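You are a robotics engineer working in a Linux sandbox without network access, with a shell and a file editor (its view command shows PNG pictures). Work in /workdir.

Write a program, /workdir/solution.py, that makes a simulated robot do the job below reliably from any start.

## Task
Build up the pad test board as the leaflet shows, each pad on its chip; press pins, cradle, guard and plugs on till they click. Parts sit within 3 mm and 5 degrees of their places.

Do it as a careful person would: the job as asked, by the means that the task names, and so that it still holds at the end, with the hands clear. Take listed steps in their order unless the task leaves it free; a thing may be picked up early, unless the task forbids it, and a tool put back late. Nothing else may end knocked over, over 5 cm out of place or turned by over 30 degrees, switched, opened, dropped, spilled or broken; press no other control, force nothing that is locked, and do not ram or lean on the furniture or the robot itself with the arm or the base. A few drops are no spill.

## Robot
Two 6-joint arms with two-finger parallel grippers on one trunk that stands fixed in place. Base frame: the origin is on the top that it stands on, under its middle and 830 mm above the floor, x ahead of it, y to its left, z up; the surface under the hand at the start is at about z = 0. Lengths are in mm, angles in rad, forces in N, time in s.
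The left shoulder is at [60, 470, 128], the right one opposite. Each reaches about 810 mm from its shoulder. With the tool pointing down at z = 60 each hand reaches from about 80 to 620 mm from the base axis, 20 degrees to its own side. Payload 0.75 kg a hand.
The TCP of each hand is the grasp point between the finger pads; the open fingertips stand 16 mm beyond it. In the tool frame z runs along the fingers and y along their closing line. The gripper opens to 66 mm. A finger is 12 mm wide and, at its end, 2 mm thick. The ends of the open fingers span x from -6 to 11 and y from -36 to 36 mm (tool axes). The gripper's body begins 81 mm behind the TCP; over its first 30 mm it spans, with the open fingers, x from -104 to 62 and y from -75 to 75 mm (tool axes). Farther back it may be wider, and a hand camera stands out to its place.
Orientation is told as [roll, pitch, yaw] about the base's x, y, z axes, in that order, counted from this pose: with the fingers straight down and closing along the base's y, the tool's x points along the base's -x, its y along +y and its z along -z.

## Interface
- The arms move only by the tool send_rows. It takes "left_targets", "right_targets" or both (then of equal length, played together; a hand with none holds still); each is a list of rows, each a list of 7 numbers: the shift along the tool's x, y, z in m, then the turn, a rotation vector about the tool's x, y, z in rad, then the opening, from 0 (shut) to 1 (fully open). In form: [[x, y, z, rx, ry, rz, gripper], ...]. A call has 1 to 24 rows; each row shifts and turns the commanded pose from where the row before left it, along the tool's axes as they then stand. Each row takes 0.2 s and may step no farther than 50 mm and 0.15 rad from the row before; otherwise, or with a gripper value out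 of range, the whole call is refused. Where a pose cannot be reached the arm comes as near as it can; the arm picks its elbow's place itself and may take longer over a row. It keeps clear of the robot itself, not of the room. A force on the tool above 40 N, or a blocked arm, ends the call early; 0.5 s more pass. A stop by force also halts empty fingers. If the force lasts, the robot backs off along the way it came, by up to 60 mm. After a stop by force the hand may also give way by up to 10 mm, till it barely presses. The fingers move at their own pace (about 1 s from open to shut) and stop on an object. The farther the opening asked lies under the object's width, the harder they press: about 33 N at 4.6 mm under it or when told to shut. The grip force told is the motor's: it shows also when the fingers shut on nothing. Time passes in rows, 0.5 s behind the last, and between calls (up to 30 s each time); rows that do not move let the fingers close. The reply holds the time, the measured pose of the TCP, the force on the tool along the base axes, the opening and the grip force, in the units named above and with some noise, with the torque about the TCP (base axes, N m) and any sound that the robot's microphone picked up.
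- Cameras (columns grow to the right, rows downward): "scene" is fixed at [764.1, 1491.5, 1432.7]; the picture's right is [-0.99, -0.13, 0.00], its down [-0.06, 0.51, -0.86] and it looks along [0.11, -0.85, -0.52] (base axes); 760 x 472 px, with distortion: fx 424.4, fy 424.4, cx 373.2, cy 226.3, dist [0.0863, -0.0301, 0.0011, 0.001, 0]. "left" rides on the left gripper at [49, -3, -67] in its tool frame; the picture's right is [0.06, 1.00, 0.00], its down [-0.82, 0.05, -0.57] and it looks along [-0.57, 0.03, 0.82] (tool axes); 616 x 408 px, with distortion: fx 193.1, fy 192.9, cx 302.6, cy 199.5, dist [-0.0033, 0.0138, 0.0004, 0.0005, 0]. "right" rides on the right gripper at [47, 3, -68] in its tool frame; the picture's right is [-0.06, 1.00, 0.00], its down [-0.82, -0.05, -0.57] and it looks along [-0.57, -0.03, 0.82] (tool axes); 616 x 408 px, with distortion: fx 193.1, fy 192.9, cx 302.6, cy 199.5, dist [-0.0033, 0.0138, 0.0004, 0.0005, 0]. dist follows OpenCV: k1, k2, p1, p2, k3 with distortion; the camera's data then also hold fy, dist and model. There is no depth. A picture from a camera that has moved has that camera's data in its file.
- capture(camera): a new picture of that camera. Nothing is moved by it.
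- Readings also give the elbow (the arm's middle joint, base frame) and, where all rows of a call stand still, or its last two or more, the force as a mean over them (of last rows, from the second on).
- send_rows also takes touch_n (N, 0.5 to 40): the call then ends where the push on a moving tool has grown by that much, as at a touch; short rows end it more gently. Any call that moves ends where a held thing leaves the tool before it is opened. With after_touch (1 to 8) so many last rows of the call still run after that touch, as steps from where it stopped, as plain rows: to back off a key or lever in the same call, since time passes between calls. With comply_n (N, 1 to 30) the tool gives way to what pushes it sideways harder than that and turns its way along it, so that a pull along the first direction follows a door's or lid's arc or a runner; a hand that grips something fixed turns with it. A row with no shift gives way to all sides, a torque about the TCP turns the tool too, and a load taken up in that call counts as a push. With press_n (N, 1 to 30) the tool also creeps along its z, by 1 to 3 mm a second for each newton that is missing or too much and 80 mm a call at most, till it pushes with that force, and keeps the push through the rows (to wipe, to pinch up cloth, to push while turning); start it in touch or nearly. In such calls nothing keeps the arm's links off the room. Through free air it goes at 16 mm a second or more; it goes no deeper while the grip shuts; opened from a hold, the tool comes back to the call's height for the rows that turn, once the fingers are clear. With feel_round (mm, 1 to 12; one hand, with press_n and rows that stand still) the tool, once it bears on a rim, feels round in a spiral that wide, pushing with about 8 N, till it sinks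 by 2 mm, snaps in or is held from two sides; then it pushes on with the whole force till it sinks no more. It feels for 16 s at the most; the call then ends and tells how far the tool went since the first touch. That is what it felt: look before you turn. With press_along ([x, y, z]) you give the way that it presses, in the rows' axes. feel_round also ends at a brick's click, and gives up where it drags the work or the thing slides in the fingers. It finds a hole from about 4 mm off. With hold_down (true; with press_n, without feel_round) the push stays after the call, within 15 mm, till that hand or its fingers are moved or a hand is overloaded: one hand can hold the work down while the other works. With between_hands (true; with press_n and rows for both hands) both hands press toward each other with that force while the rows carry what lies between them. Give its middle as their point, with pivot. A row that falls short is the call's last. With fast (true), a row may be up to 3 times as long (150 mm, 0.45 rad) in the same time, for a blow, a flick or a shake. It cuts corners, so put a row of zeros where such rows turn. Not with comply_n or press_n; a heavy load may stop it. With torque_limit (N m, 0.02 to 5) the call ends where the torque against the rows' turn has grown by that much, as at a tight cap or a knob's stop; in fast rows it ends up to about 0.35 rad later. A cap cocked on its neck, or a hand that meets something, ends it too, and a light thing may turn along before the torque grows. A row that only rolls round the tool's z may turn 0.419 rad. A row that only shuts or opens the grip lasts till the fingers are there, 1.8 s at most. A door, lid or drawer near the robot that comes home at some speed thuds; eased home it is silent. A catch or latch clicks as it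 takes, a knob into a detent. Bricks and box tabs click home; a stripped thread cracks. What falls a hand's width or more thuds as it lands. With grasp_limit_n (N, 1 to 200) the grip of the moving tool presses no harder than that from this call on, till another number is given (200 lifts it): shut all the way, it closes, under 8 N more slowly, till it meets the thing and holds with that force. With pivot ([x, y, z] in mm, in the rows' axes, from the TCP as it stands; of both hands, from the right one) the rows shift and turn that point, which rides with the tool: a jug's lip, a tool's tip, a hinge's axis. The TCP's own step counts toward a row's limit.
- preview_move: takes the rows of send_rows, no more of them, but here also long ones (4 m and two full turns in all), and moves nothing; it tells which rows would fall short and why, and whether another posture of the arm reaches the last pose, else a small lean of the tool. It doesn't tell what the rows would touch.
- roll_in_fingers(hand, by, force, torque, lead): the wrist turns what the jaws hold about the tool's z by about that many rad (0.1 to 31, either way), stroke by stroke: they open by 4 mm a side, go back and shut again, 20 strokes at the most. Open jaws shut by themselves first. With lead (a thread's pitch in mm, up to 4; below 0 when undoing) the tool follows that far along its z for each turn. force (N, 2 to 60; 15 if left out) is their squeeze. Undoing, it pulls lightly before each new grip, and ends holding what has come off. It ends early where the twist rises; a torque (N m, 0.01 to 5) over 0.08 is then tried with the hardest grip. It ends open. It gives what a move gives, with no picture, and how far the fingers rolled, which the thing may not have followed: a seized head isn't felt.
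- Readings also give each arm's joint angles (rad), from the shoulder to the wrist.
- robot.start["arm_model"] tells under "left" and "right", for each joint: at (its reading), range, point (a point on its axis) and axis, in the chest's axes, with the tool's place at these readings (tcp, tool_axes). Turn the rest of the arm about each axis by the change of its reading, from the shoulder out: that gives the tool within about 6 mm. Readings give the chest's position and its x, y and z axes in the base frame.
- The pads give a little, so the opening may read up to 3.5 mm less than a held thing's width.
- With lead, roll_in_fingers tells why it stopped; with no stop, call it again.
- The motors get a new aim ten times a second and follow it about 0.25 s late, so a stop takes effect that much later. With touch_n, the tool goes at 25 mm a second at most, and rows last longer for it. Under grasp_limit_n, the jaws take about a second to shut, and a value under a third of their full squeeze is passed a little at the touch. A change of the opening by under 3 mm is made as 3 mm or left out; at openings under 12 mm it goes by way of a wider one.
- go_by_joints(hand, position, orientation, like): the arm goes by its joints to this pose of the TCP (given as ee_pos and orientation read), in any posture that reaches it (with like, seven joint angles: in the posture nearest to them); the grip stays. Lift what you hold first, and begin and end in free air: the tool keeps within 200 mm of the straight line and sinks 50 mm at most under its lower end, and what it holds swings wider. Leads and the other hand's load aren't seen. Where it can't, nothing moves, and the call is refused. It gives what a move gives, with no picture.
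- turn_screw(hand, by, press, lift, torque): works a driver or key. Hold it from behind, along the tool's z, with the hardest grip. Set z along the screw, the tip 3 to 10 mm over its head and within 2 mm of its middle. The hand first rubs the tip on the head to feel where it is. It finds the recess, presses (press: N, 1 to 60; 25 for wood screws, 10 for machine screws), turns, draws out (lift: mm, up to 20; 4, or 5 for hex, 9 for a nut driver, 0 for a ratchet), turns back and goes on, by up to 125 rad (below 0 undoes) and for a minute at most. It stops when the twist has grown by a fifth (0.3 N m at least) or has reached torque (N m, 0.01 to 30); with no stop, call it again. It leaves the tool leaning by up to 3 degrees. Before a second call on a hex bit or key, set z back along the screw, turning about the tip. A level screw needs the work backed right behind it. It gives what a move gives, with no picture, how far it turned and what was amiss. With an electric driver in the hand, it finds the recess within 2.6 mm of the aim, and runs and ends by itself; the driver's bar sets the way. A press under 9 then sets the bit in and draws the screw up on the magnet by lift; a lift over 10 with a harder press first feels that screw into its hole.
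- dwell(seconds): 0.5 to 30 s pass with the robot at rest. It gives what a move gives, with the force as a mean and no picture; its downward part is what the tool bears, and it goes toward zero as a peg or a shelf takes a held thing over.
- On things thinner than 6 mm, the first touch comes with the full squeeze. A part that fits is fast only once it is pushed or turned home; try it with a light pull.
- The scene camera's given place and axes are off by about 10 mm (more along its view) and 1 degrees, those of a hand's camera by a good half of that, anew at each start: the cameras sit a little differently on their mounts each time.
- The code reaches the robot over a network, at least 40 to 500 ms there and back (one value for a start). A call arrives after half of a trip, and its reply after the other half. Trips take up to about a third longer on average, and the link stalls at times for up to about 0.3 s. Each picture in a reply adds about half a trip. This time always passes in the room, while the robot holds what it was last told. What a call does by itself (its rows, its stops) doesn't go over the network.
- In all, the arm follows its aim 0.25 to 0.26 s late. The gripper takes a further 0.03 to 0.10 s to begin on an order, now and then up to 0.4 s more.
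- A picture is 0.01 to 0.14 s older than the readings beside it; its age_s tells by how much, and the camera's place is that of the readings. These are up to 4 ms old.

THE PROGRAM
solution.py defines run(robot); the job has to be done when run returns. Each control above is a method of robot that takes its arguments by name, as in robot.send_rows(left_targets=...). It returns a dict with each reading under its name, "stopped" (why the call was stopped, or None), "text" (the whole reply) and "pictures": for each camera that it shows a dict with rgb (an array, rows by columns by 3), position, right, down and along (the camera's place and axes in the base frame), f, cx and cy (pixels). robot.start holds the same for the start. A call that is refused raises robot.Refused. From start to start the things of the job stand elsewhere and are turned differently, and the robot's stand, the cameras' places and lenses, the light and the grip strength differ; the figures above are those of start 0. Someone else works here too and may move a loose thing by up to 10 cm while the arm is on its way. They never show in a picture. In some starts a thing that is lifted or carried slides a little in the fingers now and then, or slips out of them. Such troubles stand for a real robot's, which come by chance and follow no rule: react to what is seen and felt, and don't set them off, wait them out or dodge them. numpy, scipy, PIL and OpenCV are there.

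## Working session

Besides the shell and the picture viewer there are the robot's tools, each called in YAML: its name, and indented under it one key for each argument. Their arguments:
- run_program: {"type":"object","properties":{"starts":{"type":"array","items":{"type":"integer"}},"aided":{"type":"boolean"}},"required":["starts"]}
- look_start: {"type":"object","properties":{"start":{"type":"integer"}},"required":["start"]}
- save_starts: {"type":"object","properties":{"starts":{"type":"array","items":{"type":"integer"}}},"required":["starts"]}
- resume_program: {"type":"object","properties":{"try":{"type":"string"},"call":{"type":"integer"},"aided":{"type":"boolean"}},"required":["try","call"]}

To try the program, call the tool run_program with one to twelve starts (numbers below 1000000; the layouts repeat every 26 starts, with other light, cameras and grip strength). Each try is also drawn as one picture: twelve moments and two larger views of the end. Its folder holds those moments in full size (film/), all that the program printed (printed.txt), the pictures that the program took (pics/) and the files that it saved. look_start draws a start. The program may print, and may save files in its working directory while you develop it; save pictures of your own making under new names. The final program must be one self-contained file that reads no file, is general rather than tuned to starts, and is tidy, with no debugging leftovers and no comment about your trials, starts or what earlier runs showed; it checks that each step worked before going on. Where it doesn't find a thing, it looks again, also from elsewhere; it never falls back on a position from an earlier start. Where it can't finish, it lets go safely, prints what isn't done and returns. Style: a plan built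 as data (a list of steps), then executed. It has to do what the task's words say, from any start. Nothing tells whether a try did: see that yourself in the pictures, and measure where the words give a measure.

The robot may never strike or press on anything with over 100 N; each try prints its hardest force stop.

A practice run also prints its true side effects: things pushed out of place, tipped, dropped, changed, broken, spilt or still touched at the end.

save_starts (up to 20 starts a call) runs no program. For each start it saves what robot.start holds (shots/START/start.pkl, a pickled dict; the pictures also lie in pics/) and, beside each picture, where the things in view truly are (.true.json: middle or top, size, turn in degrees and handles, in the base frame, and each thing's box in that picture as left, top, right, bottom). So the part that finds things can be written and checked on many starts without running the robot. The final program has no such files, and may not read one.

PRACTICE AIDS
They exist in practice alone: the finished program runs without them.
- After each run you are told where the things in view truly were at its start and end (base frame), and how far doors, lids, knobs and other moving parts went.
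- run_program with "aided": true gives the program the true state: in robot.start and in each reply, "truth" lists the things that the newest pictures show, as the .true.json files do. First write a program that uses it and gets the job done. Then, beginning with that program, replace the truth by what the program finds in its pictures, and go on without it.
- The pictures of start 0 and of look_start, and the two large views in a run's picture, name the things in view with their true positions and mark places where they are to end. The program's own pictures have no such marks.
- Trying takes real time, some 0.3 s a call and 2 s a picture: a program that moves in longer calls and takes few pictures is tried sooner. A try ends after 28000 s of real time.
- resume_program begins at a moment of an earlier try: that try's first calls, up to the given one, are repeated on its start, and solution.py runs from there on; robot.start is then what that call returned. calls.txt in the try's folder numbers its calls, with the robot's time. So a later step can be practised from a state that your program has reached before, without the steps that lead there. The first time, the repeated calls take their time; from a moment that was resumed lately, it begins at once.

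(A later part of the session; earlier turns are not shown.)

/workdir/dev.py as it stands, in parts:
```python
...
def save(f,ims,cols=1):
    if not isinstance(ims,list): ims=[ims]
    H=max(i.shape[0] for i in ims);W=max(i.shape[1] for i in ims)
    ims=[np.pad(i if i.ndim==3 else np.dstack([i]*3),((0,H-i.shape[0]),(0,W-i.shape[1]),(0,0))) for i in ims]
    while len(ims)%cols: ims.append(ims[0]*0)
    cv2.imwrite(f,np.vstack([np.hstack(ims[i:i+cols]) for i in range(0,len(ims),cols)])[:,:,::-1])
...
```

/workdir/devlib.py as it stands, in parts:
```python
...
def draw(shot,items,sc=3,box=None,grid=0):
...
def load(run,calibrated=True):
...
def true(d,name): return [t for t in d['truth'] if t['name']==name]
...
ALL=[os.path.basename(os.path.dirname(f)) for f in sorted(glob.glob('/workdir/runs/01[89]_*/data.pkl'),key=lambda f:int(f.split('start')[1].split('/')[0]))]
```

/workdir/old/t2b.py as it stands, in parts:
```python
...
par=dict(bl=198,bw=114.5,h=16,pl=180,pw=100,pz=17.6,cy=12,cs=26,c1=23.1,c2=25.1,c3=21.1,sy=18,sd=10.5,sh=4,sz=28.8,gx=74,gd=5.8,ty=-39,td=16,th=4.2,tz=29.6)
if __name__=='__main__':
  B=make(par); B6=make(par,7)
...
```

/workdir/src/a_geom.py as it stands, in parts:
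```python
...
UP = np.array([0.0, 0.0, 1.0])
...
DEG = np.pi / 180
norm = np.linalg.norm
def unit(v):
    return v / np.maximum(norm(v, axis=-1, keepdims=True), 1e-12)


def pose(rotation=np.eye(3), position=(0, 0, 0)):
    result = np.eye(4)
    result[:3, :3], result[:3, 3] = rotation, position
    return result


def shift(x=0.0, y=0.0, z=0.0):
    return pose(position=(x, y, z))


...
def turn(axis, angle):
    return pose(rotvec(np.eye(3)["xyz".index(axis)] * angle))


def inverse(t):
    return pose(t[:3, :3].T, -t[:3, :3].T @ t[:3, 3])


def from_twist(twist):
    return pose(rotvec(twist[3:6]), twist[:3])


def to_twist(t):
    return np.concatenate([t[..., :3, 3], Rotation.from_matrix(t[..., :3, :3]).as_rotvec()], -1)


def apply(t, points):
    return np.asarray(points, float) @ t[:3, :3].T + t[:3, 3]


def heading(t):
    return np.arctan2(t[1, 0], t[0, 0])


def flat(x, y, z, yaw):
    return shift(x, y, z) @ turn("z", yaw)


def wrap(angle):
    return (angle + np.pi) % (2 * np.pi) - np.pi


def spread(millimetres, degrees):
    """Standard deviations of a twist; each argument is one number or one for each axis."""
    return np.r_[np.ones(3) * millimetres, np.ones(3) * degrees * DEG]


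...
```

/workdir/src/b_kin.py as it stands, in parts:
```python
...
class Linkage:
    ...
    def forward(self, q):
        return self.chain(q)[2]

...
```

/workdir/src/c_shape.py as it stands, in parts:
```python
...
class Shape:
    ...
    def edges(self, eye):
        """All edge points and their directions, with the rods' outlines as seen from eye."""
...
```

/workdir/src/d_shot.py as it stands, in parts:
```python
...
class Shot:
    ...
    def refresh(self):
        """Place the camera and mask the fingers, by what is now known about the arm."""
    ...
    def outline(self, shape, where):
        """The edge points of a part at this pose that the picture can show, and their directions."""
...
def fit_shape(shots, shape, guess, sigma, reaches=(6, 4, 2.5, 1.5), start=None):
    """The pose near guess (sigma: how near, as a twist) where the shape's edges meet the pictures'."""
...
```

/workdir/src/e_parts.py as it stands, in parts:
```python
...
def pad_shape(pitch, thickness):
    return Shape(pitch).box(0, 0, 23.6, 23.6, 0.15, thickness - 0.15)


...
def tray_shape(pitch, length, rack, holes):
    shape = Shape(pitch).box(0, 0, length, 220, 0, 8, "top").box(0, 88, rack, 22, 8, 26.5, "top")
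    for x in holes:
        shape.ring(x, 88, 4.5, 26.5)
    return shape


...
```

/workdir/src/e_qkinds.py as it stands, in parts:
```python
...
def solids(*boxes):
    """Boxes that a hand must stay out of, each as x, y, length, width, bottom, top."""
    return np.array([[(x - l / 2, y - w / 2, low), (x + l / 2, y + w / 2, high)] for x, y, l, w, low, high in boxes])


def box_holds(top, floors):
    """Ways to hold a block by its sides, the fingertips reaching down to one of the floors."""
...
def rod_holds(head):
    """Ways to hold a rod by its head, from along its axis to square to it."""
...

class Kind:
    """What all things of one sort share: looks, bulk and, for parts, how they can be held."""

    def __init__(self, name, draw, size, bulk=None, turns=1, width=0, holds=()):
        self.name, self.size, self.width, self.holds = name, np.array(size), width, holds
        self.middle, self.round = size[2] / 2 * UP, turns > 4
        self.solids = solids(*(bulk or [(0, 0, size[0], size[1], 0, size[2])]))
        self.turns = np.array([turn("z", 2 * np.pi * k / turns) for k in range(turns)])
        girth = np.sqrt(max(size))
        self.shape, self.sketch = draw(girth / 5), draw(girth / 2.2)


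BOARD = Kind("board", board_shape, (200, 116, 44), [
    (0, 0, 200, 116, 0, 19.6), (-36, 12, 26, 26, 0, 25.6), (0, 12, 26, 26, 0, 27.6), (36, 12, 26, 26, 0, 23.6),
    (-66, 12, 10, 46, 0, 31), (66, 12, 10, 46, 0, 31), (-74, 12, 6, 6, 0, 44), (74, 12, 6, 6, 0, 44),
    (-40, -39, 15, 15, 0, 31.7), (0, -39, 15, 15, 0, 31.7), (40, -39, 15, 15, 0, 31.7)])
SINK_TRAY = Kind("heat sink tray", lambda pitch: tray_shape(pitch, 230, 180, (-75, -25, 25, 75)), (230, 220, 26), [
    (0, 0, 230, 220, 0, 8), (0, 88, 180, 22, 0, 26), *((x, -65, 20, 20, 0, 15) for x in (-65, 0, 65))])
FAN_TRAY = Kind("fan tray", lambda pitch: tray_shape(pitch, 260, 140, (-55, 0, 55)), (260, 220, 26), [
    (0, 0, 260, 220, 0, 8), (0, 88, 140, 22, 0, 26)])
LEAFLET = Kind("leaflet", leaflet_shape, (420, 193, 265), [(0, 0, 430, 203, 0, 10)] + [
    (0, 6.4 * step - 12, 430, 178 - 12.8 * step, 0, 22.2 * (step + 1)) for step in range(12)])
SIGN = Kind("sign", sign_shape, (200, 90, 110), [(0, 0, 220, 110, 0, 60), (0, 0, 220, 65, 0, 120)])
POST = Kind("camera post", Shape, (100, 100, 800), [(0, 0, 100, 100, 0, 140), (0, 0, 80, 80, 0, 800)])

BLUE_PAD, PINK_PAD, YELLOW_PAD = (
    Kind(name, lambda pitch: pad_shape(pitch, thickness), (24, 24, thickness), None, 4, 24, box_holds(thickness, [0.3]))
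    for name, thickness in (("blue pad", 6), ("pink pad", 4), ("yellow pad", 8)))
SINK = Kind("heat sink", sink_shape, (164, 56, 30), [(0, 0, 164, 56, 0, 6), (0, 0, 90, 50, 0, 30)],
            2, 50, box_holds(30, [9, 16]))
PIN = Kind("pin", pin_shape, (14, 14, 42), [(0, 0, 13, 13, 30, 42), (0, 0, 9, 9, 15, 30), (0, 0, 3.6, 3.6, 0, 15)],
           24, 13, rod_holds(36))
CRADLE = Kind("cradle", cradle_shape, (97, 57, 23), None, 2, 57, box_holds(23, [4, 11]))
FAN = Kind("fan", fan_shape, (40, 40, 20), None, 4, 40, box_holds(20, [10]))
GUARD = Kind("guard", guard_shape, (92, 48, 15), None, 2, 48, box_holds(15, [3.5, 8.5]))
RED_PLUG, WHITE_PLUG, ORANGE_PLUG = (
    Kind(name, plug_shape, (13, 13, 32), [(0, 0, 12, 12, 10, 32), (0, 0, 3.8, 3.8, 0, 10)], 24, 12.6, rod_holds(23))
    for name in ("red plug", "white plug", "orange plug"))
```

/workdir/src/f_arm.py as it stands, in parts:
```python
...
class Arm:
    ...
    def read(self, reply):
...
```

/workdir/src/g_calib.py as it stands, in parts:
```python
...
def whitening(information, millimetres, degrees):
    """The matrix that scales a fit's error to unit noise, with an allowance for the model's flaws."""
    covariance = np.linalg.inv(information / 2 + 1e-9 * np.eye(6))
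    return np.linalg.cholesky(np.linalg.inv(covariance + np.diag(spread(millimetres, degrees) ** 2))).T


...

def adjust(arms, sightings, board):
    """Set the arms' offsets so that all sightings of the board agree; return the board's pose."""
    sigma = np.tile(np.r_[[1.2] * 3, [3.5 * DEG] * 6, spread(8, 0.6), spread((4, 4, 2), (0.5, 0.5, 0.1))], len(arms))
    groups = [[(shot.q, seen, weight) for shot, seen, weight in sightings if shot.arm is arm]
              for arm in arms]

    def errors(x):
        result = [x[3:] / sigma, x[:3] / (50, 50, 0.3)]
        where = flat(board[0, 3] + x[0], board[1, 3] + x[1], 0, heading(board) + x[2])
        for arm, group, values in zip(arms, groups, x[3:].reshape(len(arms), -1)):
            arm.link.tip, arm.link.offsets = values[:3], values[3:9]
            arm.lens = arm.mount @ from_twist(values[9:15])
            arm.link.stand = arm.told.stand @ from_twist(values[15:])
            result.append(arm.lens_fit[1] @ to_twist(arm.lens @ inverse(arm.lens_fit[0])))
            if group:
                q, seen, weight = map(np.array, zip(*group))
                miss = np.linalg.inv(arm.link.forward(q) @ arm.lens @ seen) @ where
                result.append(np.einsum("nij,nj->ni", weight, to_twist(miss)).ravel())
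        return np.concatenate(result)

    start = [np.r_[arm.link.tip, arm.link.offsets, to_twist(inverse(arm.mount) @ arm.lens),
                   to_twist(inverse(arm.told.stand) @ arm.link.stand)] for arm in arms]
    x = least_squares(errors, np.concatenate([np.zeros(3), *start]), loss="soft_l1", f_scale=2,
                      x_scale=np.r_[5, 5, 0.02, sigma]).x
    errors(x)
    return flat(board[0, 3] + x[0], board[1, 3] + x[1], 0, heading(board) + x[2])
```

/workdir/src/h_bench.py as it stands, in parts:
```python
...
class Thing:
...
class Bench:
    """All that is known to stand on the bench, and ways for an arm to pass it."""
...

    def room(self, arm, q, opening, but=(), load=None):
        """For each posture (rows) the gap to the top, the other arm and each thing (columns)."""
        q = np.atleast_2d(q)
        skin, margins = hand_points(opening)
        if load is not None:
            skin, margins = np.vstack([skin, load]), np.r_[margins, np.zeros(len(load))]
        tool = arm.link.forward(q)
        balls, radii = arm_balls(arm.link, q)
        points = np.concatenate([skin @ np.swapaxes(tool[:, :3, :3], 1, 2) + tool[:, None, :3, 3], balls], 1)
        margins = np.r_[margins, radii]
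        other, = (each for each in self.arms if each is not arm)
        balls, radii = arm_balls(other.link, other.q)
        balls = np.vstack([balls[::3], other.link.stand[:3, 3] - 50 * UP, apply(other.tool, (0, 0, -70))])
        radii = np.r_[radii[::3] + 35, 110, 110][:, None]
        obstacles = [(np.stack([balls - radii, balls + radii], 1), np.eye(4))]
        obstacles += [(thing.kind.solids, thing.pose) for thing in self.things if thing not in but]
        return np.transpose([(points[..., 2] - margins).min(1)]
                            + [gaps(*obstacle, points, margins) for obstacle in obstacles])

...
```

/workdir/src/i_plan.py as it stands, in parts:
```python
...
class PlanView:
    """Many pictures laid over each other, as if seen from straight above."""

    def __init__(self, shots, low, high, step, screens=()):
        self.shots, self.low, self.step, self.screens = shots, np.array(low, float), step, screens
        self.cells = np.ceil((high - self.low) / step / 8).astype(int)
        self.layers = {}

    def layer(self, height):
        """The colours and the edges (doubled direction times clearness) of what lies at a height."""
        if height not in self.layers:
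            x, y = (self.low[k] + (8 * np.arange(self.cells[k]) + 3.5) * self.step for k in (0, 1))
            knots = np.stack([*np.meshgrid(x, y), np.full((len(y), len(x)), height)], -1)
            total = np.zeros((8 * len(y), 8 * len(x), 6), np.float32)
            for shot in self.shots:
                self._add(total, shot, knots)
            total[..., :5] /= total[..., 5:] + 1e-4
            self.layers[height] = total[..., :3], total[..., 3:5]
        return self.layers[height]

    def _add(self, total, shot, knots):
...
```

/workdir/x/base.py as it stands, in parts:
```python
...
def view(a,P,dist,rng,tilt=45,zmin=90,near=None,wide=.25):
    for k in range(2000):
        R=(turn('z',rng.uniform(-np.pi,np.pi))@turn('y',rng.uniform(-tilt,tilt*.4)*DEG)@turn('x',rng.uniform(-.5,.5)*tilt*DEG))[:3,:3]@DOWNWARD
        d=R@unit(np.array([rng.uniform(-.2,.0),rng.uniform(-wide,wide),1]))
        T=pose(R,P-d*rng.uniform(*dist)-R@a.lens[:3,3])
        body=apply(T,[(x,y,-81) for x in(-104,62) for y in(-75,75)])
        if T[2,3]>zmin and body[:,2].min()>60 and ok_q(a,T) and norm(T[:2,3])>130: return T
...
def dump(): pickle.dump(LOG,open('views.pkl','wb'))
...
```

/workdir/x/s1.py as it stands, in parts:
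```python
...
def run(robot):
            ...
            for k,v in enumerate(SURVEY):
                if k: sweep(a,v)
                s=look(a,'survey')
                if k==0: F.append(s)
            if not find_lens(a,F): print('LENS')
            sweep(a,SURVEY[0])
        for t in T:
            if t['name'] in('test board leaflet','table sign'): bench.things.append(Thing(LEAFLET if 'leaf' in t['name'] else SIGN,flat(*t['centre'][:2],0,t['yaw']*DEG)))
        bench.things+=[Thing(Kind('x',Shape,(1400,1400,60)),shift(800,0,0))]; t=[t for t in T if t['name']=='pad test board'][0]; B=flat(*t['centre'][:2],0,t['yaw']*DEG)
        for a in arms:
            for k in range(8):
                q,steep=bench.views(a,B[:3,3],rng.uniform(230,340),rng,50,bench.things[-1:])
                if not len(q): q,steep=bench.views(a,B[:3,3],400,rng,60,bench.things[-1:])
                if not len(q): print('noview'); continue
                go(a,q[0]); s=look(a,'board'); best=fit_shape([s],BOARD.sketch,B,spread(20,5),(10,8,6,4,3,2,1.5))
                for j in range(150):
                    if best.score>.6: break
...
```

View /workdir/v/a.png

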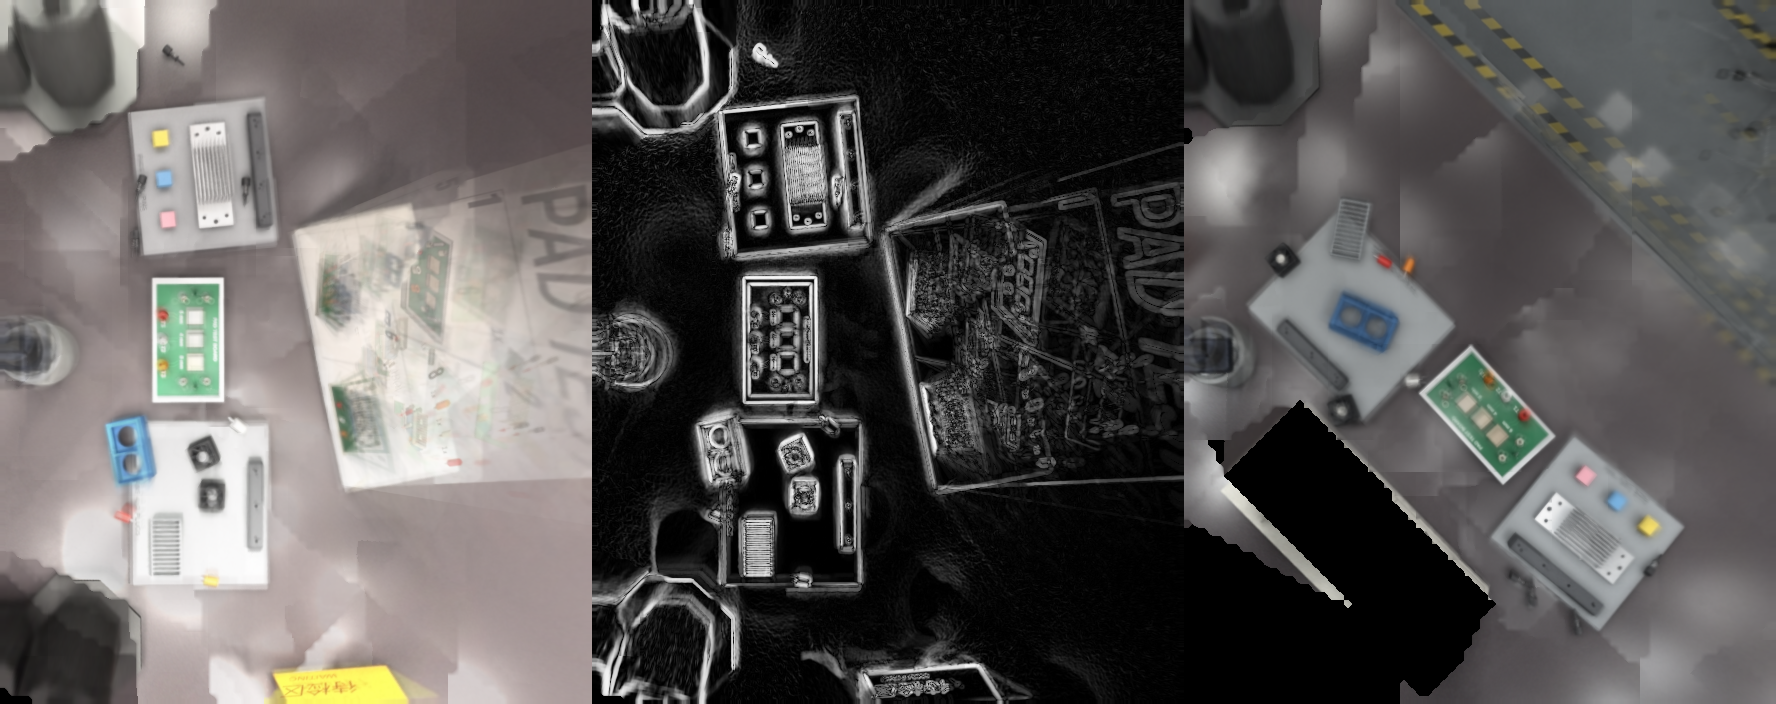

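```bash
cd /workdir
python - <<'E'
p='/workdir/src/i_plan.py'; s=open(p).read()
s=s.replace('''    def __init__(self, shots, low, high, step, screens=()):
        self.shots, self.low, self.step, self.screens = shots, np.array(low, float), step, screens
        self.cells = np.ceil((high - self.low) / step / 8).astype(int)
        self.layers = {}
''','''    def __init__(self, shots, low, high, step, bench):
        self.shots, self.low, self.step, self.layers = shots, np.array(low, float), step, {}
        self.screens = [thing for thing in bench.things if thing.kind in (LEAFLET, SIGN)]
        x, y = (np.arange(self.low[k] + 3.5 * step, high[k] + 4 * step, 8 * step) for k in (0, 1))
        self.ground = np.stack([*np.meshgrid(x, y), np.zeros((len(y), len(x)))], -1)
        self.ground[..., 2] = ndimage.uniform_filter(bench.level(self.ground), 2)
''')
s=s.replace('''            x, y = (self.low[k] + (8 * np.arange(self.cells[k]) + 3.5) * self.step for k in (0, 1))
            knots = np.stack([*np.meshgrid(x, y), np.full((len(y), len(x)), height)], -1)
            total = np.zeros((8 * len(y), 8 * len(x), 6), np.float32)
            for shot in self.shots:
                self._add(total, shot, knots)
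''','''            total = np.zeros((*np.multiply(self.ground.shape[:2], 8), 6), np.float32)
            for shot in self.shots:
                self._add(total, shot, self.ground + height * UP)
''')
s=s.replace("of what lies at a height.","of what lies that high over the ground.")
s+='''
    def search(self, kind, rest, count):
        """The poses, best first, at which a thing that lies as rest tells would explain the edges."""
        points, tangents = kind.shape.outline(apply(inverse(rest), 5000 * UP))
        points, tangents = apply(rest, points), tangents @ rest[:3, :3].T
        points, tangents = (each[np.abs(tangents[:, 2]) < 0.6] for each in (points, tangents))
        levels = np.array(kind.levels)[np.abs(points[:, 2:] - kind.levels).argmin(1)]
        radius = int(norm(points[:, :2], axis=1).max() / self.step) + 2
        sweep = 2 * np.pi / (1 if kind.round else len(kind.turns))
        yaws = np.linspace(0, sweep, int(sweep * radius / 2.5) + 1, endpoint=False)
        best, which = -np.ones(self.layer(levels[0])[1].shape[:2], np.float32), 0
        for index, yaw in enumerate(yaws):
            cells = np.rint(apply(turn("z", yaw), points)[:, 1::-1] / self.step).astype(int) + radius
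            doubled = 2 * (np.arctan2(tangents[:, 1], tangents[:, 0]) + yaw) + np.pi
            score = 0
            for level in kind.levels:
                for channel, wave in enumerate((np.cos, np.sin)):
                    kernel = np.zeros((2 * radius + 1,) * 2, np.float32)
                    np.add.at(kernel, tuple(cells[levels == level].T), wave(doubled[levels == level]) / len(points))
                    score = score + cv2.filter2D(self.layer(level)[1][..., channel], -1, kernel,
                                                 borderType=cv2.BORDER_CONSTANT)
            which, best = np.where(score > best, index, which), np.maximum(score, best)
        if kind.paint:
            best *= likeness(kind, self.layer(kind.levels[0])[0], self.step)
        peaks = np.argwhere(best == ndimage.maximum_filter(best, int(max(kind.size[1] / 2, 14) / self.step) | 1))
        found = []
        for row, column in peaks[np.argsort(-best[tuple(peaks.T)])][:count]:
            x, y = self.low + self.step * np.array([column, row])
            found.append((best[row, column], flat(x, y, self.ground[row // 8, column // 8, 2], yaws[which[row, column]]) @ rest))
        return found


def ramp(value, low, high):
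    return np.clip((value - low) / (high - low), 0, 1)


def colour_match(paint, colour, surround):
    """How well colours (rows, columns, rgb) suit a paint, from 0 to 1, given the brightness around them."""
    hue, saturation, value = np.moveaxis(cv2.cvtColor(np.float32(colour), cv2.COLOR_RGB2HSV), -1, 0)
    if paint == "black":
        return ramp(value / (surround + 1), 0.95, 0.6) * ramp(saturation, 0.45, 0.3)
    if paint == "pale":
        return ramp(value / (surround + 1), 0.6, 0.85) * ramp(saturation, 0.3, 0.2)
    if paint == "white":
        return ramp(value / (surround + 1), 0.85, 1.05) * ramp(saturation, 0.3, 0.2)
    first, last, least = paint
    astray = np.abs(wrap((hue - (first + last) / 2) * DEG)) / DEG - (last - first) / 2
    return ramp(astray, 8, 0) * ramp(saturation, least / 2, least)


def likeness(kind, colour, step):
    surround = cv2.medianBlur(np.uint8(colour.max(2)), int(70 / step) | 1)
    return colour_match(kind.paint, cv2.GaussianBlur(colour, (0, 0), min(kind.size[1] / 5, 14) / step), surround + 0.0)
'''
open(p,'w').write(s)
p='/workdir/src/h_bench.py'; s=open(p).read()
s=s.replace('''    def room(self, arm''','''    def level(self, points):
        """The height of the ground, bare top or tray, under each point."""
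        height = np.zeros(points.shape[:-1])
        for thing in self.things:
            if thing.kind in (SINK_TRAY, FAN_TRAY):
                height[(np.abs(apply(inverse(thing.pose), points)) < thing.kind.size / 2)[..., :2].all(-1)] = 8
        return height

    def room(self, arm''')
open(p,'w').write(s)
p='/workdir/src/e_qkinds.py'; s=open(p).read()
s=s[:s.index('class Kind')]+'''class Kind:
    """What all things of one sort share.

    levels are the heights of its plainest edges as it lies; paint is a word or a range of hues with their least
    saturation; turns tells how many turns about its upright leave it the same."""

    def __init__(self, name, draw, size, bulk=None, levels=(), paint=None, turns=1, width=0, holds=()):
        self.name, self.size, self.levels, self.paint = name, np.array(size), levels, paint
        self.width, self.holds, self.middle, self.round = width, holds, size[2] / 2 * UP, turns > 4
        self.solids = solids(*(bulk or [(0, 0, size[0], size[1], 0, size[2])]))
        self.turns = np.array([turn("z", 2 * np.pi * k / turns) for k in range(turns)])
        girth = np.sqrt(max(size))
        self.shape, self.sketch = draw(girth / 5), draw(girth / 2.2)
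        self.rest = np.eye(4)


def pad_kind(name, thickness, paint):
    return Kind(name, lambda pitch: pad_shape(pitch, thickness), (24, 24, thickness),
                levels=[14], paint=paint, turns=4, width=24, holds=box_holds(thickness, [0.3]))


def plug_kind(name, paint):
    kind = Kind(name, plug_shape, (13, 13, 32), [(0, 0, 12, 12, 10, 32), (0, 0, 3.8, 3.8, 0, 10)],
                levels=[6], paint=paint, turns=24, width=12.6, holds=rod_holds(23))
    kind.rest = shift(z=6.4) @ turn("y", 90 * DEG) @ shift(z=-21)
    return kind


BOARD = Kind("board", board_shape, (200, 116, 44), levels=[20], bulk=[
    (0, 0, 200, 116, 0, 19.6), (-36, 12, 26, 26, 0, 25.6), (0, 12, 26, 26, 0, 27.6), (36, 12, 26, 26, 0, 23.6),
    (-66, 12, 10, 46, 0, 31), (66, 12, 10, 46, 0, 31), (-74, 12, 6, 6, 0, 44), (74, 12, 6, 6, 0, 44),
    (-40, -39, 15, 15, 0, 31.7), (0, -39, 15, 15, 0, 31.7), (40, -39, 15, 15, 0, 31.7)])
SINK_TRAY = Kind("heat sink tray", lambda pitch: tray_shape(pitch, 230, 180, (-75, -25, 25, 75)), (230, 220, 26),
                 [(0, 0, 230, 220, 0, 8), (0, 88, 180, 22, 0, 26), *((x, -65, 20, 20, 0, 15) for x in (-65, 0, 65))],
                 levels=[6, 24])
FAN_TRAY = Kind("fan tray", lambda pitch: tray_shape(pitch, 260, 140, (-55, 0, 55)), (260, 220, 26),
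                [(0, 0, 260, 220, 0, 8), (0, 88, 140, 22, 0, 26)], levels=[6, 24])
LEAFLET = Kind("leaflet", leaflet_shape, (420, 193, 265), levels=[6, 264], bulk=[(0, 0, 430, 203, 0, 10)] + [
    (0, 6.4 * step - 12, 430, 178 - 12.8 * step, 0, 22.2 * (step + 1)) for step in range(12)])
SIGN = Kind("sign", sign_shape, (200, 90, 110), [(0, 0, 220, 110, 0, 60), (0, 0, 220, 65, 0, 120)],
            levels=[6, 110], paint=(20, 62, 0.4), turns=2)
POST = Kind("camera post", Shape, (100, 100, 800), [(0, 0, 100, 100, 0, 140), (0, 0, 80, 80, 0, 800)])

BLUE_PAD = pad_kind("blue pad", 6, (178, 225, 0.2))
PINK_PAD = pad_kind("pink pad", 4, (-55, 15, 0.12))
YELLOW_PAD = pad_kind("yellow pad", 8, (36, 66, 0.25))
SINK = Kind("heat sink", sink_shape, (164, 56, 30), [(0, 0, 164, 56, 0, 6), (0, 0, 90, 50, 0, 30)],
            levels=[6, 28], paint="pale", turns=2, width=50, holds=box_holds(30, [9, 16]))
PIN = Kind("pin", pin_shape, (14, 14, 42), [(0, 0, 13, 13, 30, 42), (0, 0, 9, 9, 15, 30), (0, 0, 3.6, 3.6, 0, 15)],
           levels=[6], paint="black", turns=24, width=13, holds=rod_holds(36))
PIN.rest = shift(z=6.8) @ turn("y", 83 * DEG) @ shift(z=-31)
CRADLE = Kind("cradle", cradle_shape, (97, 57, 23),
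              levels=[21], paint=(185, 230, 0.25), turns=2, width=57, holds=box_holds(23, [4, 11]))
FAN = Kind("fan", fan_shape, (40, 40, 20), levels=[21], paint="black", turns=4, width=40, holds=box_holds(20, [10]))
GUARD = Kind("guard", guard_shape, (92, 48, 15),
             levels=[14], paint="pale", turns=2, width=48, holds=box_holds(15, [3.5, 8.5]))
RED_PLUG = plug_kind("red plug", (-18, 10, 0.35))
WHITE_PLUG = plug_kind("white plug", "white")
ORANGE_PLUG = plug_kind("orange plug", (17, 62, 0.35))
'''
open(p,'w').write(s)
E
cat > t.py <<'E'
from devlib import *
import time,sys
NM={LEAFLET:'test board leaflet',SIGN:'table sign',SINK_TRAY:'heat sink board',FAN_TRAY:'fan board'}
out={}
for r in ALL:
    d=load(r); S=[s for s in d['shots'] if s.tag in('survey','board')]; b=Bench(d['arms']); t0=time.time(); line=r[4:]
    for k,step in((LEAFLET,5),(SIGN,5),(SINK_TRAY,3.5),(FAN_TRAY,3.5)):
        P=PlanView(S,(-200,-760),(900,760),step,Bench(None)) if k in(LEAFLET,) else P if k is SIGN else P2
        if k is SIGN: P2=PlanView(S,(-100,-600),(900,600),3.5,b)
        c=P.search(k,np.eye(4),3); fs=[fit_shape(S,k.sketch,w,spread((8,8,.01),(.01,.01,3)),(8,5,3)) for _,w in c]; i=int(np.argmax([f.score*min(1,f.count/100) for f in fs])); f=fs[i]
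        e=[(round(norm(f.pose[:2,3]-t['centre'][:2])),round(wrap(heading(f.pose)-t['yaw']*DEG)/DEG)) for t in true(d,NM[k])]
        line+=f" | {k.name[:4]} {i} "+' '.join(f'{a[0]*100:.0f}/{g.score*100:.0f}' for a,g in zip(c,fs))+f" {e[0] if e else ''}"
        if k is not SIGN or f.score>.3: b.things.append(Thing(k,f.pose))
    out[r]=[(t.kind.name,t.pose) for t in b.things]
    print(line,f'{time.time()-t0:.0f}s',flush=True)
pickle.dump(out,open('v/big.pkl','wb'))
E
python t.py
```

```text
start0 | leaf 0 65/50 52/21 50/22 (3, 1) | sign 0 38/32 9/14 7/17 (11, 0) | heat 0 78/56 49/35 34/30 (5, 1) | fan  1 58/42 58/45 32/21 (1, 0) 5s
start1 | leaf 0 71/51 45/27 44/28 (2, -1) | sign 0 80/35 15/14 15/12 (2, 1) | heat 0 80/57 60/46 42/32 (8, -1) | fan  0 71/62 62/44 31/27 (1, -1) 5s
start2 | leaf 1 60/26 55/37 53/22 (85, 0) | sign 0 78/36 29/15 14/10 (12, -180) | heat 0 75/62 44/43 37/23 (6, 0) | fan  1 65/42 57/64 35/26 (4, 0) 5s
start4 | leaf 0 78/51 47/25 42/25 (2, 1) | sign 0 52/38 20/37 14/7 (12, 175) | heat 0 69/70 50/51 35/46 (2, 0) | fan  0 72/64 55/42 37/35 (1, 0) 6s
start5 | leaf 0 84/43 50/25 40/18 (2, 0) | sign 0 52/34 11/14 11/17 (12, 178) | heat 0 72/76 50/44 35/47 (1, 1) | fan  0 71/69 58/47 34/20 (3, 0) 6s
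start7 | leaf 0 60/54 54/30 40/22 (4, 1) | sign 0 83/38 1/11 0/3 (16, -180) | heat 0 71/66 45/38 36/38 (2, 1) | fan  1 58/41 54/59 37/23 (3, 1) 6s
start8 | leaf 0 64/63 58/32 48/21 (2, -1) | sign 0 72/40 17/14 12/11  | heat 0 80/60 48/57 37/33  | fan  0 70/77 59/44 33/22 (1, 0) 6s
start9 | leaf 0 69/37 48/22 45/22  | sign 0 54/31 17/20 17/11  | heat 1 71/42 48/47 34/24  | fan  0 62/59 54/27 34/33  5s
start10 | leaf 0 77/49 67/39 57/26 (5, -1) | sign 0 44/34 27/17 22/8 (12, 173) | heat 0 70/69 47/43 34/23 (5, 0) | fan  0 62/61 55/54 34/23 (6, 0) 6s
start11 | leaf 0 74/52 49/28 46/18 (6, 0) | sign 0 51/35 10/9 5/15 (12, 177) | heat 0 77/56 46/38 37/33 (4, 0) | fan  0 62/51 58/41 33/20 (6, 0) 5s
start12 | leaf 0 72/62 53/27 51/26  | sign 0 54/43 19/21 17/19  | heat 0 80/65 52/50 37/36  | fan  0 68/66 61/40 32/22  5s
start13 | leaf 0 63/56 50/31 50/25 (4, 0) | sign 0 52/27 9/18 7/10 (12, -179) | heat 0 76/74 47/49 32/20 (3, 0) | fan  0 64/67 57/54 32/18 (3, 0) 5s
start14 | leaf 1 53/27 43/48 43/26 (6, 0) | sign 0 82/39 54/15 51/12 (8, -180) | heat 0 79/62 56/45 34/37 (7, 0) | fan  0 71/63 60/43 30/30 (4, 0) 5s
start15 | leaf 0 73/57 52/27 49/21 (3, 0) | sign 0 51/23 24/10 7/13 (12, -179) | heat 0 75/61 52/46 32/37 (2, 0) | fan  0 68/67 56/47 40/26 (2, 0) 5s
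start17 | leaf 0 72/58 48/27 48/24 (8, -1) | sign 0 50/33 11/13 4/14 (18, 174) | heat 0 67/63 47/44 34/40 (4, 0) | fan  0 70/69 53/38 34/19 (8, -1) 5s
start19 | leaf 0 49/46 48/35 42/22  | sign 0 74/35 8/12 0/4  | heat 0 78/51 44/37 37/22  | fan  0 60/51 57/35 37/18  5s
start20 | leaf 0 71/42 55/30 49/26 (21, 1) | sign 0 51/34 22/4 18/12 (19, 176) | heat 0 67/69 53/47 35/40 (4, 1) | fan  0 65/60 53/37 37/22 (6, 0) 5s
start21 | leaf 0 63/53 49/26 44/27 (1, 0) | sign 0 52/27 9/13 4/11 (12, 178) | heat 0 77/69 49/53 38/33 (2, 0) | fan  0 66/71 59/44 38/25 (2, 0) 5s
start23 | leaf 0 80/51 48/39 44/26 (5, -1) | sign 0 50/33 18/12 16/12 (18, 175) | heat 0 74/71 54/55 40/28 (1, -1) | fan  0 72/71 60/49 36/27 (4, -1) 6s
start24 | leaf 0 74/53 46/32 45/21 (4, 0) | sign 0 50/34 20/9 15/5  | heat 0 62/71 53/51 34/24 (3, 0) | fan  0 67/64 54/54 33/21 (4, 0) 5s
start25 | leaf 0 76/55 48/26 42/25 (5, 0) | sign 0 49/29 19/9 9/17 (12, 180) | heat 0 72/67 50/51 39/32 (4, 0) | fan  0 70/72 59/45 40/30 (3, 0) 5s
start32 | leaf 0 58/49 56/34 52/26 (3, 1) | sign 0 57/42 35/16 23/11 (2, 2) | heat 0 73/59 52/49 38/17 (7, 1) | fan  0 67/63 63/45 44/21 (3, 1) 5s
start42 | leaf 1 62/31 55/56 51/28 (2, 1) | sign 0 10/16 10/13 10/9 (1002, 94) | heat 0 69/64 47/37 36/19 (4, 0) | fan  0 67/62 55/45 33/21 (4, 0) 5s
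```

```bash
cd /workdir; python - <<'E'
p='/workdir/src/g_calib.py'; s=open(p).read()
s=s[:s.index('def adjust')]+'''def adjust(arms, sightings):
    """Set the arms' offsets, and the places of the things sighted, so that all sightings agree."""
    things = list(dict.fromkeys(thing for _, thing, _, _ in sightings))
    places = np.array([(*thing.pose[:2, 3], heading(thing.pose)) for thing in things])
    sigma = np.r_[[1.2] * 3, [3.5 * DEG] * 6, spread(8, 0.6), spread((4, 4, 2), (0.5, 0.5, 0.1))]
    sigma = np.r_[np.tile(sigma, len(arms)), np.tile((60, 60, 0.3), len(things))]
    groups = [[np.array(column) for column in zip(*(
        (shot.q, things.index(thing), seen, weight) for shot, thing, seen, weight in sightings if shot.arm is arm))]
        for arm in arms]

    def errors(x):
        result = [x / sigma]
        own, moves = np.split(x, [-3 * len(things)])
        for thing, (px, py, yaw) in zip(things, places + moves.reshape(-1, 3)):
            thing.pose = flat(px, py, 0, yaw)
        poses = np.array([thing.pose for thing in things])
        for arm, group, values in zip(arms, groups, own.reshape(len(arms), -1)):
            arm.link.tip, arm.link.offsets = values[:3], values[3:9]
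            arm.lens = arm.mount @ from_twist(values[9:15])
            arm.link.stand = arm.told.stand @ from_twist(values[15:])
            result.append(arm.lens_fit[1] @ to_twist(arm.lens @ inverse(arm.lens_fit[0])))
            if group:
                q, index, seen, weight = group
                miss = np.linalg.inv(arm.link.forward(q) @ arm.lens @ seen) @ poses[index]
                result.append(np.einsum("nij,nj->ni", weight, to_twist(miss)).ravel())
        return np.concatenate(result)

    start = [np.r_[arm.link.tip, arm.link.offsets, to_twist(inverse(arm.mount) @ arm.lens),
                   to_twist(inverse(arm.told.stand) @ arm.link.stand)] for arm in arms]
    errors(least_squares(errors, np.concatenate([*start, 0 * places.ravel()]), loss="soft_l1", f_scale=2,
                         x_scale=sigma, ftol=1e-5).x)


def best_fit(shots, kind, guesses, sigma, rng, tries, reach=5, enough=0.8):
    """The best fit from many starts around the guesses."""
    reaches = np.geomspace(reach, 1.5, 3 + int(reach / 3))
    fits = []
    for attempt in range(tries):
        for guess in guesses:
            start = guess @ from_twist(rng.normal(size=6) * sigma * 0.6 * (attempt > 0))
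            fits.append((fit_shape(shots, kind.sketch, guess, sigma, reaches, start), guess))
        fit, guess = max(fits, key=lambda pair: pair[0].score * min(1, pair[0].count / 25))
        if fit.score > enough:
            break
    return fit_shape(shots, kind.shape, guess, sigma, (2.5, 1.5, 1.5), fit.pose)


def sight(shot, thing, guesses, doubt, rng):
    """A sighting of a thing in one picture, for adjust; None if the thing doesn't show well."""
    fit = best_fit([shot], thing.kind, guesses, spread(doubt, doubt / 4), rng, int(doubt), 2 + doubt / 2, 0.65)
    if fit.score > 0.55 and fit.count > 0.3 * len(thing.kind.shape.points):
        return shot, thing, inverse(shot.camera) @ fit.pose, whitening(fit.information, 0.5, 0.25)


def green_patches(shot):
    """Poses of the board that would explain a green patch of its size in the picture."""
    green = np.uint8(colour_match((105, 175, 0.2), shot.smooth, 0) * shot.free > 0.5)
    guesses = []
    for contour in cv2.findContours(cv2.morphologyEx(green, cv2.MORPH_CLOSE, np.ones((5, 5))),
                                    cv2.RETR_EXTERNAL, cv2.CHAIN_APPROX_SIMPLE)[0]:
        rays, eye = shot.rays(contour[:, 0]) @ shot.camera[:3, :3].T, shot.camera[:3, 3]
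        if cv2.contourArea(contour) < 300 or unit(rays)[:, 2].max() > -0.3:
            continue
        middle, sides, angle = cv2.minAreaRect(np.float32(eye + rays * (19.6 - eye[2]) / rays[:, 2:])[:, :2])
        if 145 < max(sides) < 225 and 75 < min(sides) < 130:
            guesses += [flat(*middle, 0, (angle + 90 * (sides[1] > sides[0]) + half) * DEG) for half in (0, 180)]
    return guesses
'''
open(p,'w').write(s)
p='/workdir/src/i_plan.py'; s=open(p).read()
s=s.replace("int(max(kind.size[1] / 2, 14) / self.step) | 1","int(np.clip(kind.size[1] / 2, 14, 45) / self.step) | 1")
open(p,'w').write(s)
E
cat > src/j_scene.py <<'E'


# ---------------------------------------------------------------- finding things

class Unfinished(Exception):
    """Something went wrong; its text tells what."""


WORKSPACE = np.array([(-80, -620), (900, 620)])


class Scene(Bench):
    """The bench, and what the pictures tell about the things on it."""

    def __init__(self, arms):
        super().__init__(arms)
        self.rng = np.random.default_rng(0)
        self.things.append(Thing(POST, np.eye(4)))
        self.board = None

    def of(self, *kinds):
        return [thing for thing in self.things if thing.kind in kinds]

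    def screen(self, shots, *but):
        """Tell the pictures which things stand in the view."""
        for shot in shots:
            shot.blockers = [(thing.kind.shape, thing.pose) for thing in self.things if thing not in but]
        return shots

    def find_board(self, shots):
        """Find the board in pictures whose cameras are only roughly known; True if both arms saw it."""
        board = Thing(BOARD, None)
        sightings = [sight(shot, board, guesses, 14, self.rng) for shot in shots if (guesses := green_patches(shot))]
        sightings = [each for each in sightings if each]
        if not sightings:
            return False
        poses = np.array([shot.camera @ seen for shot, _, seen, _ in sightings])
        agree = (norm(poses[:, None, :2, 3] - poses[:, :2, 3], axis=2) < 130) & (poses[:, :2, 0] @ poses[:, :2, 0].T > 0.8)
        board.pose = poses[agree.sum(1).argmax()]
        sightings = [each for each, good in zip(sightings, agree[agree.sum(1).argmax()]) if good]
        self.things = [thing for thing in self.things if thing is not self.board] + [board]
        self.board = board
        adjust(self.arms, sightings)
        return len({shot.arm for shot, _, _, _ in sightings}) == len(self.arms)

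    def calibrate(self, shots, doubts):
        """Refine the arms' models on the board and the trays, which lie within doubt mm of where they seem."""
        for doubt in doubts:
            for shot in shots:
                shot.refresh()
            sightings = [sight(self.screen([shot], thing)[0], thing, [thing.pose], doubt, self.rng)
                         for thing in self.of(BOARD, SINK_TRAY, FAN_TRAY) for shot in shots
                         if self.share_seen(shot, thing) > 0.4]
            if any(sightings):
                adjust(self.arms, [each for each in sightings if each])
        for shot in shots:
            shot.refresh()

    def share_seen(self, shot, thing):
        """How much of a thing's outline the picture shows from near enough."""
        line = shot.camera[:3, 3] - thing.centre
        if norm(line) > 650 or line[2] < 0.45 * norm(line):
            return 0
        whole = thing.kind.sketch.outline(apply(inverse(thing.pose), shot.camera[:3, 3]))[0]
        return len(self.screen([shot], thing)[0].outline(thing.kind.sketch, thing.pose)[0]) / len(whole)

    def find_furniture(self, shots):
        """Find the leaflet, the signs and the trays."""
        self.things = self.of(POST, BOARD)
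        wide = PlanView(shots, (-250, -780), (920, 780), 5, self)
        self.things += [Thing(SIGN, where) for score, where in wide.search(SIGN, np.eye(4), 1) if score > 0.25]
        self.pick_out(shots, wide, LEAFLET, 14)
        close = PlanView(shots, *WORKSPACE, 3.5, self)
        for kind in (SINK_TRAY, FAN_TRAY):
            self.pick_out(shots, close, kind, 4)

    def pick_out(self, shots, plan, kind, count):
        """Add the likeliest of the places for a large thing that stands on the top."""
        sigma, self_same = spread((12, 12, 0.01), (0.01, 0.01, 3)), []
        self.screen(shots)
        for score, where in plan.search(kind, np.eye(4), count):
            if all(norm(where[:2, 3] - thing.pose[:2, 3]) > 130 for thing in self.things):
                fit = fit_shape(shots, kind.sketch, where, sigma, (10, 7, 5, 3))
                self_same.append((fit.score * min(1, fit.count / 100) + score / 3, fit.pose))
        if self_same:
            score, where = max(self_same, key=lambda pair: pair[0])
            self.scores[kind] = score, sorted(p[0] for p in self_same)[-2:][0]
            if score > 0.4:
                self.things.append(Thing(kind, where))
    scores = {}
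E
cat > t.py <<'E'
from devlib import *
import time,sys
from multiprocessing import Pool
cv2.setNumThreads(1)
NM={BOARD:'pad test board',LEAFLET:'test board leaflet',SIGN:'table sign',SINK_TRAY:'heat sink board',FAN_TRAY:'fan board'}
def rep(d,sc):
    o=''
    for k in NM:
        th=sc.of(k); tr=true(d,NM[k])
        o+=f' {k.name[:2]}'+('-' if not th else '?' if not tr else f"{norm(th[0].pose[:2,3]-tr[0]['centre'][:2]):.0f}")+(f'({sc.scores[k][0]*100:.0f})' if k in sc.scores else '')
    return o
def one(r):
    d=load(r,False); S=[s for s in d['shots'] if s.tag=='survey']; sc=Scene(d['arms']); t0=time.time(); line=r[9:]
    ok=sc.find_board(S); line+='' if ok else ' ONEARM'
    sc.calibrate(S,(8,)); sc.find_furniture(S); line+=rep(d,sc)+f' {time.time()-t0:.0f}s |'
    S=[s for s in d['shots'] if s.tag in('survey','board','fan board','heat sink board')]
    sc.calibrate(S,(8,3)); sc.find_furniture(S); line+=rep(d,sc)+f' {time.time()-t0:.0f}s'
    print(line,flush=True)
    return r,([(t.kind.name,t.pose) for t in sc.things],[(a.link.__dict__,a.lens,a.lens_fit) for a in sc.arms])
if __name__=='__main__':
    pickle.dump(dict(Pool(2).map(one,ALL,1)),open('v/big.pkl','wb'))
E
cp t.py p1.py; OMP_NUM_THREADS=1 OPENBLAS_NUM_THREADS=1 python p1.py
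```

```text
multiprocessing.pool.RemoteTraceback: 
"""
Traceback (most recent call last):
  File "/workdir/p1.py", line 14, in one
    ok=sc.find_board(S); line+='' if ok else ' ONEARM'
  File "SRC", line 1069, in find_board
  File "SRC", line 773, in green_patches
cv2.error: OpenCV(4.12.0) /io/opencv/modules/imgproc/src/convhull.cpp:143: error: (-215:Assertion failed) total >= 0 && (depth == CV_32F || depth == CV_32S) in function 'convexHull'

"""

The above exception was the direct cause of the following exception:

Traceback (most recent call last):
  File "/workdir/p1.py", line 21, in <module>
    pickle.dump(dict(Pool(2).map(one,ALL,1)),open('v/big.pkl','wb'))
                     ~~~~~~~~~~~^^^^^^^^^^^
cv2.error: OpenCV(4.12.0) /io/opencv/modules/imgproc/src/convhull.cpp:143: error: (-215:Assertion failed) total >= 0 && (depth == CV_32F || depth == CV_32S) in function 'convexHull'
```

```bash
cd /workdir; sed -i 's/cv2.minAreaRect(np.float32(eye + rays \* (19.6 - eye\[2\]) \/ rays\[:, 2:\])\[:, :2\])/cv2.minAreaRect(np.float32(eye[:2] + rays[:, :2] * (19.6 - eye[2]) \/ rays[:, 2:]))/' src/g_calib.py; export OMP_NUM_THREADS=1 OPENBLAS_NUM_THREADS=1; timeout 570 python p1.py
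```

```text
1 bo4 le3(88) si2 he9(102) fa1(98) 8s | bo6 le3(70) si2 he10(101) fa4(102) 18s
0 bo2 le3(89) si13 he2(77) fa3(73) 8s | bo4 le6(78) si10 he5(101) fa4(91) 19s
2 bo6 le9(74) si16 he8(94) fa5(90) 8s | bo6 le10(73) si21 he7(97) fa5(89) 18s
4 bo0 le1(75) si13 he1(97) fa1(97) 8s | bo1 le3(77) si12 he1(108) fa1(98) 19s
5 bo2 le1(75) si9 he0(108) fa3(95) 8s | bo1 le2(71) si8 he1(108) fa3(99) 20s
7 bo2 le4(79) si20 he0(89) fa4(81) 8s | bo2 le4(75) si20 he0(104) fa4(93) 20s
8 bo2 le3(91) si? he?(91) fa0(95) 9s | bo1 le3(82) si? he?(95) fa1(107) 20s
9 bo1 le?(76) si? he?(97) fa?(93) 8s | bo1 le?(74) si? he?(104) fa?(96) 20s
11 bo6 le6(84) si6 he5(103) fa6(87) 8s | bo5 le5(67) si2 he4(105) fa6(88) 19s
10 bo5 le4(78) si13 he4(99) fa5(84) 8s | bo6 le6(70) si8 he5(105) fa6(88) 20s
12 bo5 le?(77) si? he?(103) fa?(89) 8s | bo5 le?(78) si? he?(106) fa?(97) 19s
13 bo2 le3(78) si9 he2(106) fa2(86) 8s | bo3 le7(79) si14 he3(109) fa3(93) 20s
14 bo4 le6(70) si16 he6(98) fa4(101) 9s | bo4 le8(67) si16 he6(98) fa4(104) 20s
15 bo1 le3(87) si16 he0(101) fa3(99) 8s | bo2 le3(75) si16 he1(104) fa2(102) 19s
17 bo6 le9(84) si25 he4(99) fa8(91) 8s | bo6 le15(79) si25 he4(102) fa8(100) 19s
19 bo2 le?(73) si? he?(79) fa?(81) 8s | bo1 le?(68) si? he?(92) fa?(91) 20s
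20 bo3 le2(68) si7 he2(91) fa4(85) 8s | bo4 le5(75) si14 he4(105) fa5(96) 20s
21 bo1 le1(76) si8 he1(100) fa1(96) 9s | bo2 le2(69) si9 he1(104) fa2(97) 20s
23 bo2 le3(75) si18 he1(98) fa4(98) 8s | bo1 le6(77) si23 he1(107) fa4(101) 19s
24 bo5 le3(87) si? he5(93) fa6(94) 8s | bo4 le5(76) si? he3(101) fa5(95) 19s
25 bo3 le4(65) si14 he3(99) fa2(98) 8s | bo3 le5(74) si14 he3(100) fa3(104) 19s
32 bo4 le32(60) si4 he6(98) fa4(94) 8s | bo4 le2(67) si4 he6(98) fa3(100) 19s
42 bo2 le634(59) si20 he3(94) fa3(94) 8s | bo1 le3(72) si6 he2(98) fa2(94) 21s
```

```bash
cd /workdir
cat >> devlib.py <<'E'
KINDS={k.name:k for k in list(globals().values()) if isinstance(k,Kind)}
def scene(r):
    d=load(r); things,cal=pickle.load(open('/workdir/v/big.pkl','rb'))[r]; sc=Scene(d['arms'])
    for a,(l,lens,lf) in zip(sc.arms,cal): a.link.__dict__.update(l); a.lens=lens; a.q=np.array([-0.09,-0.22,1.48,0,1.78,-0.35])
    for s in d['shots']: s.refresh()
    sc.things=[Thing(KINDS[n],w) for n,w in things]; sc.board=sc.of(BOARD)[0]; return d,sc
E
cat > t.py <<'E'
from devlib import *
ims=[]
for r,n in(('018_start42',6),('018_start17',3)):
    d,sc=scene(r); L=sc.of(LEAFLET)[0]; S=[s for s in d['shots'] if s.tag=='survey']
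    S.sort(key=lambda s:-len(s.outline(LEAFLET.shape,L.pose)[0]))
    for s in S[:n]:
        ims.append(draw(s,[(LEAFLET.shape,L.pose)]+[(SIGN.shape,t.pose) for t in sc.of(SIGN)],1,(0,0,616,270)))
save('v/a.png',ims,3)
E
python t.py
```

```text
(no output)
```

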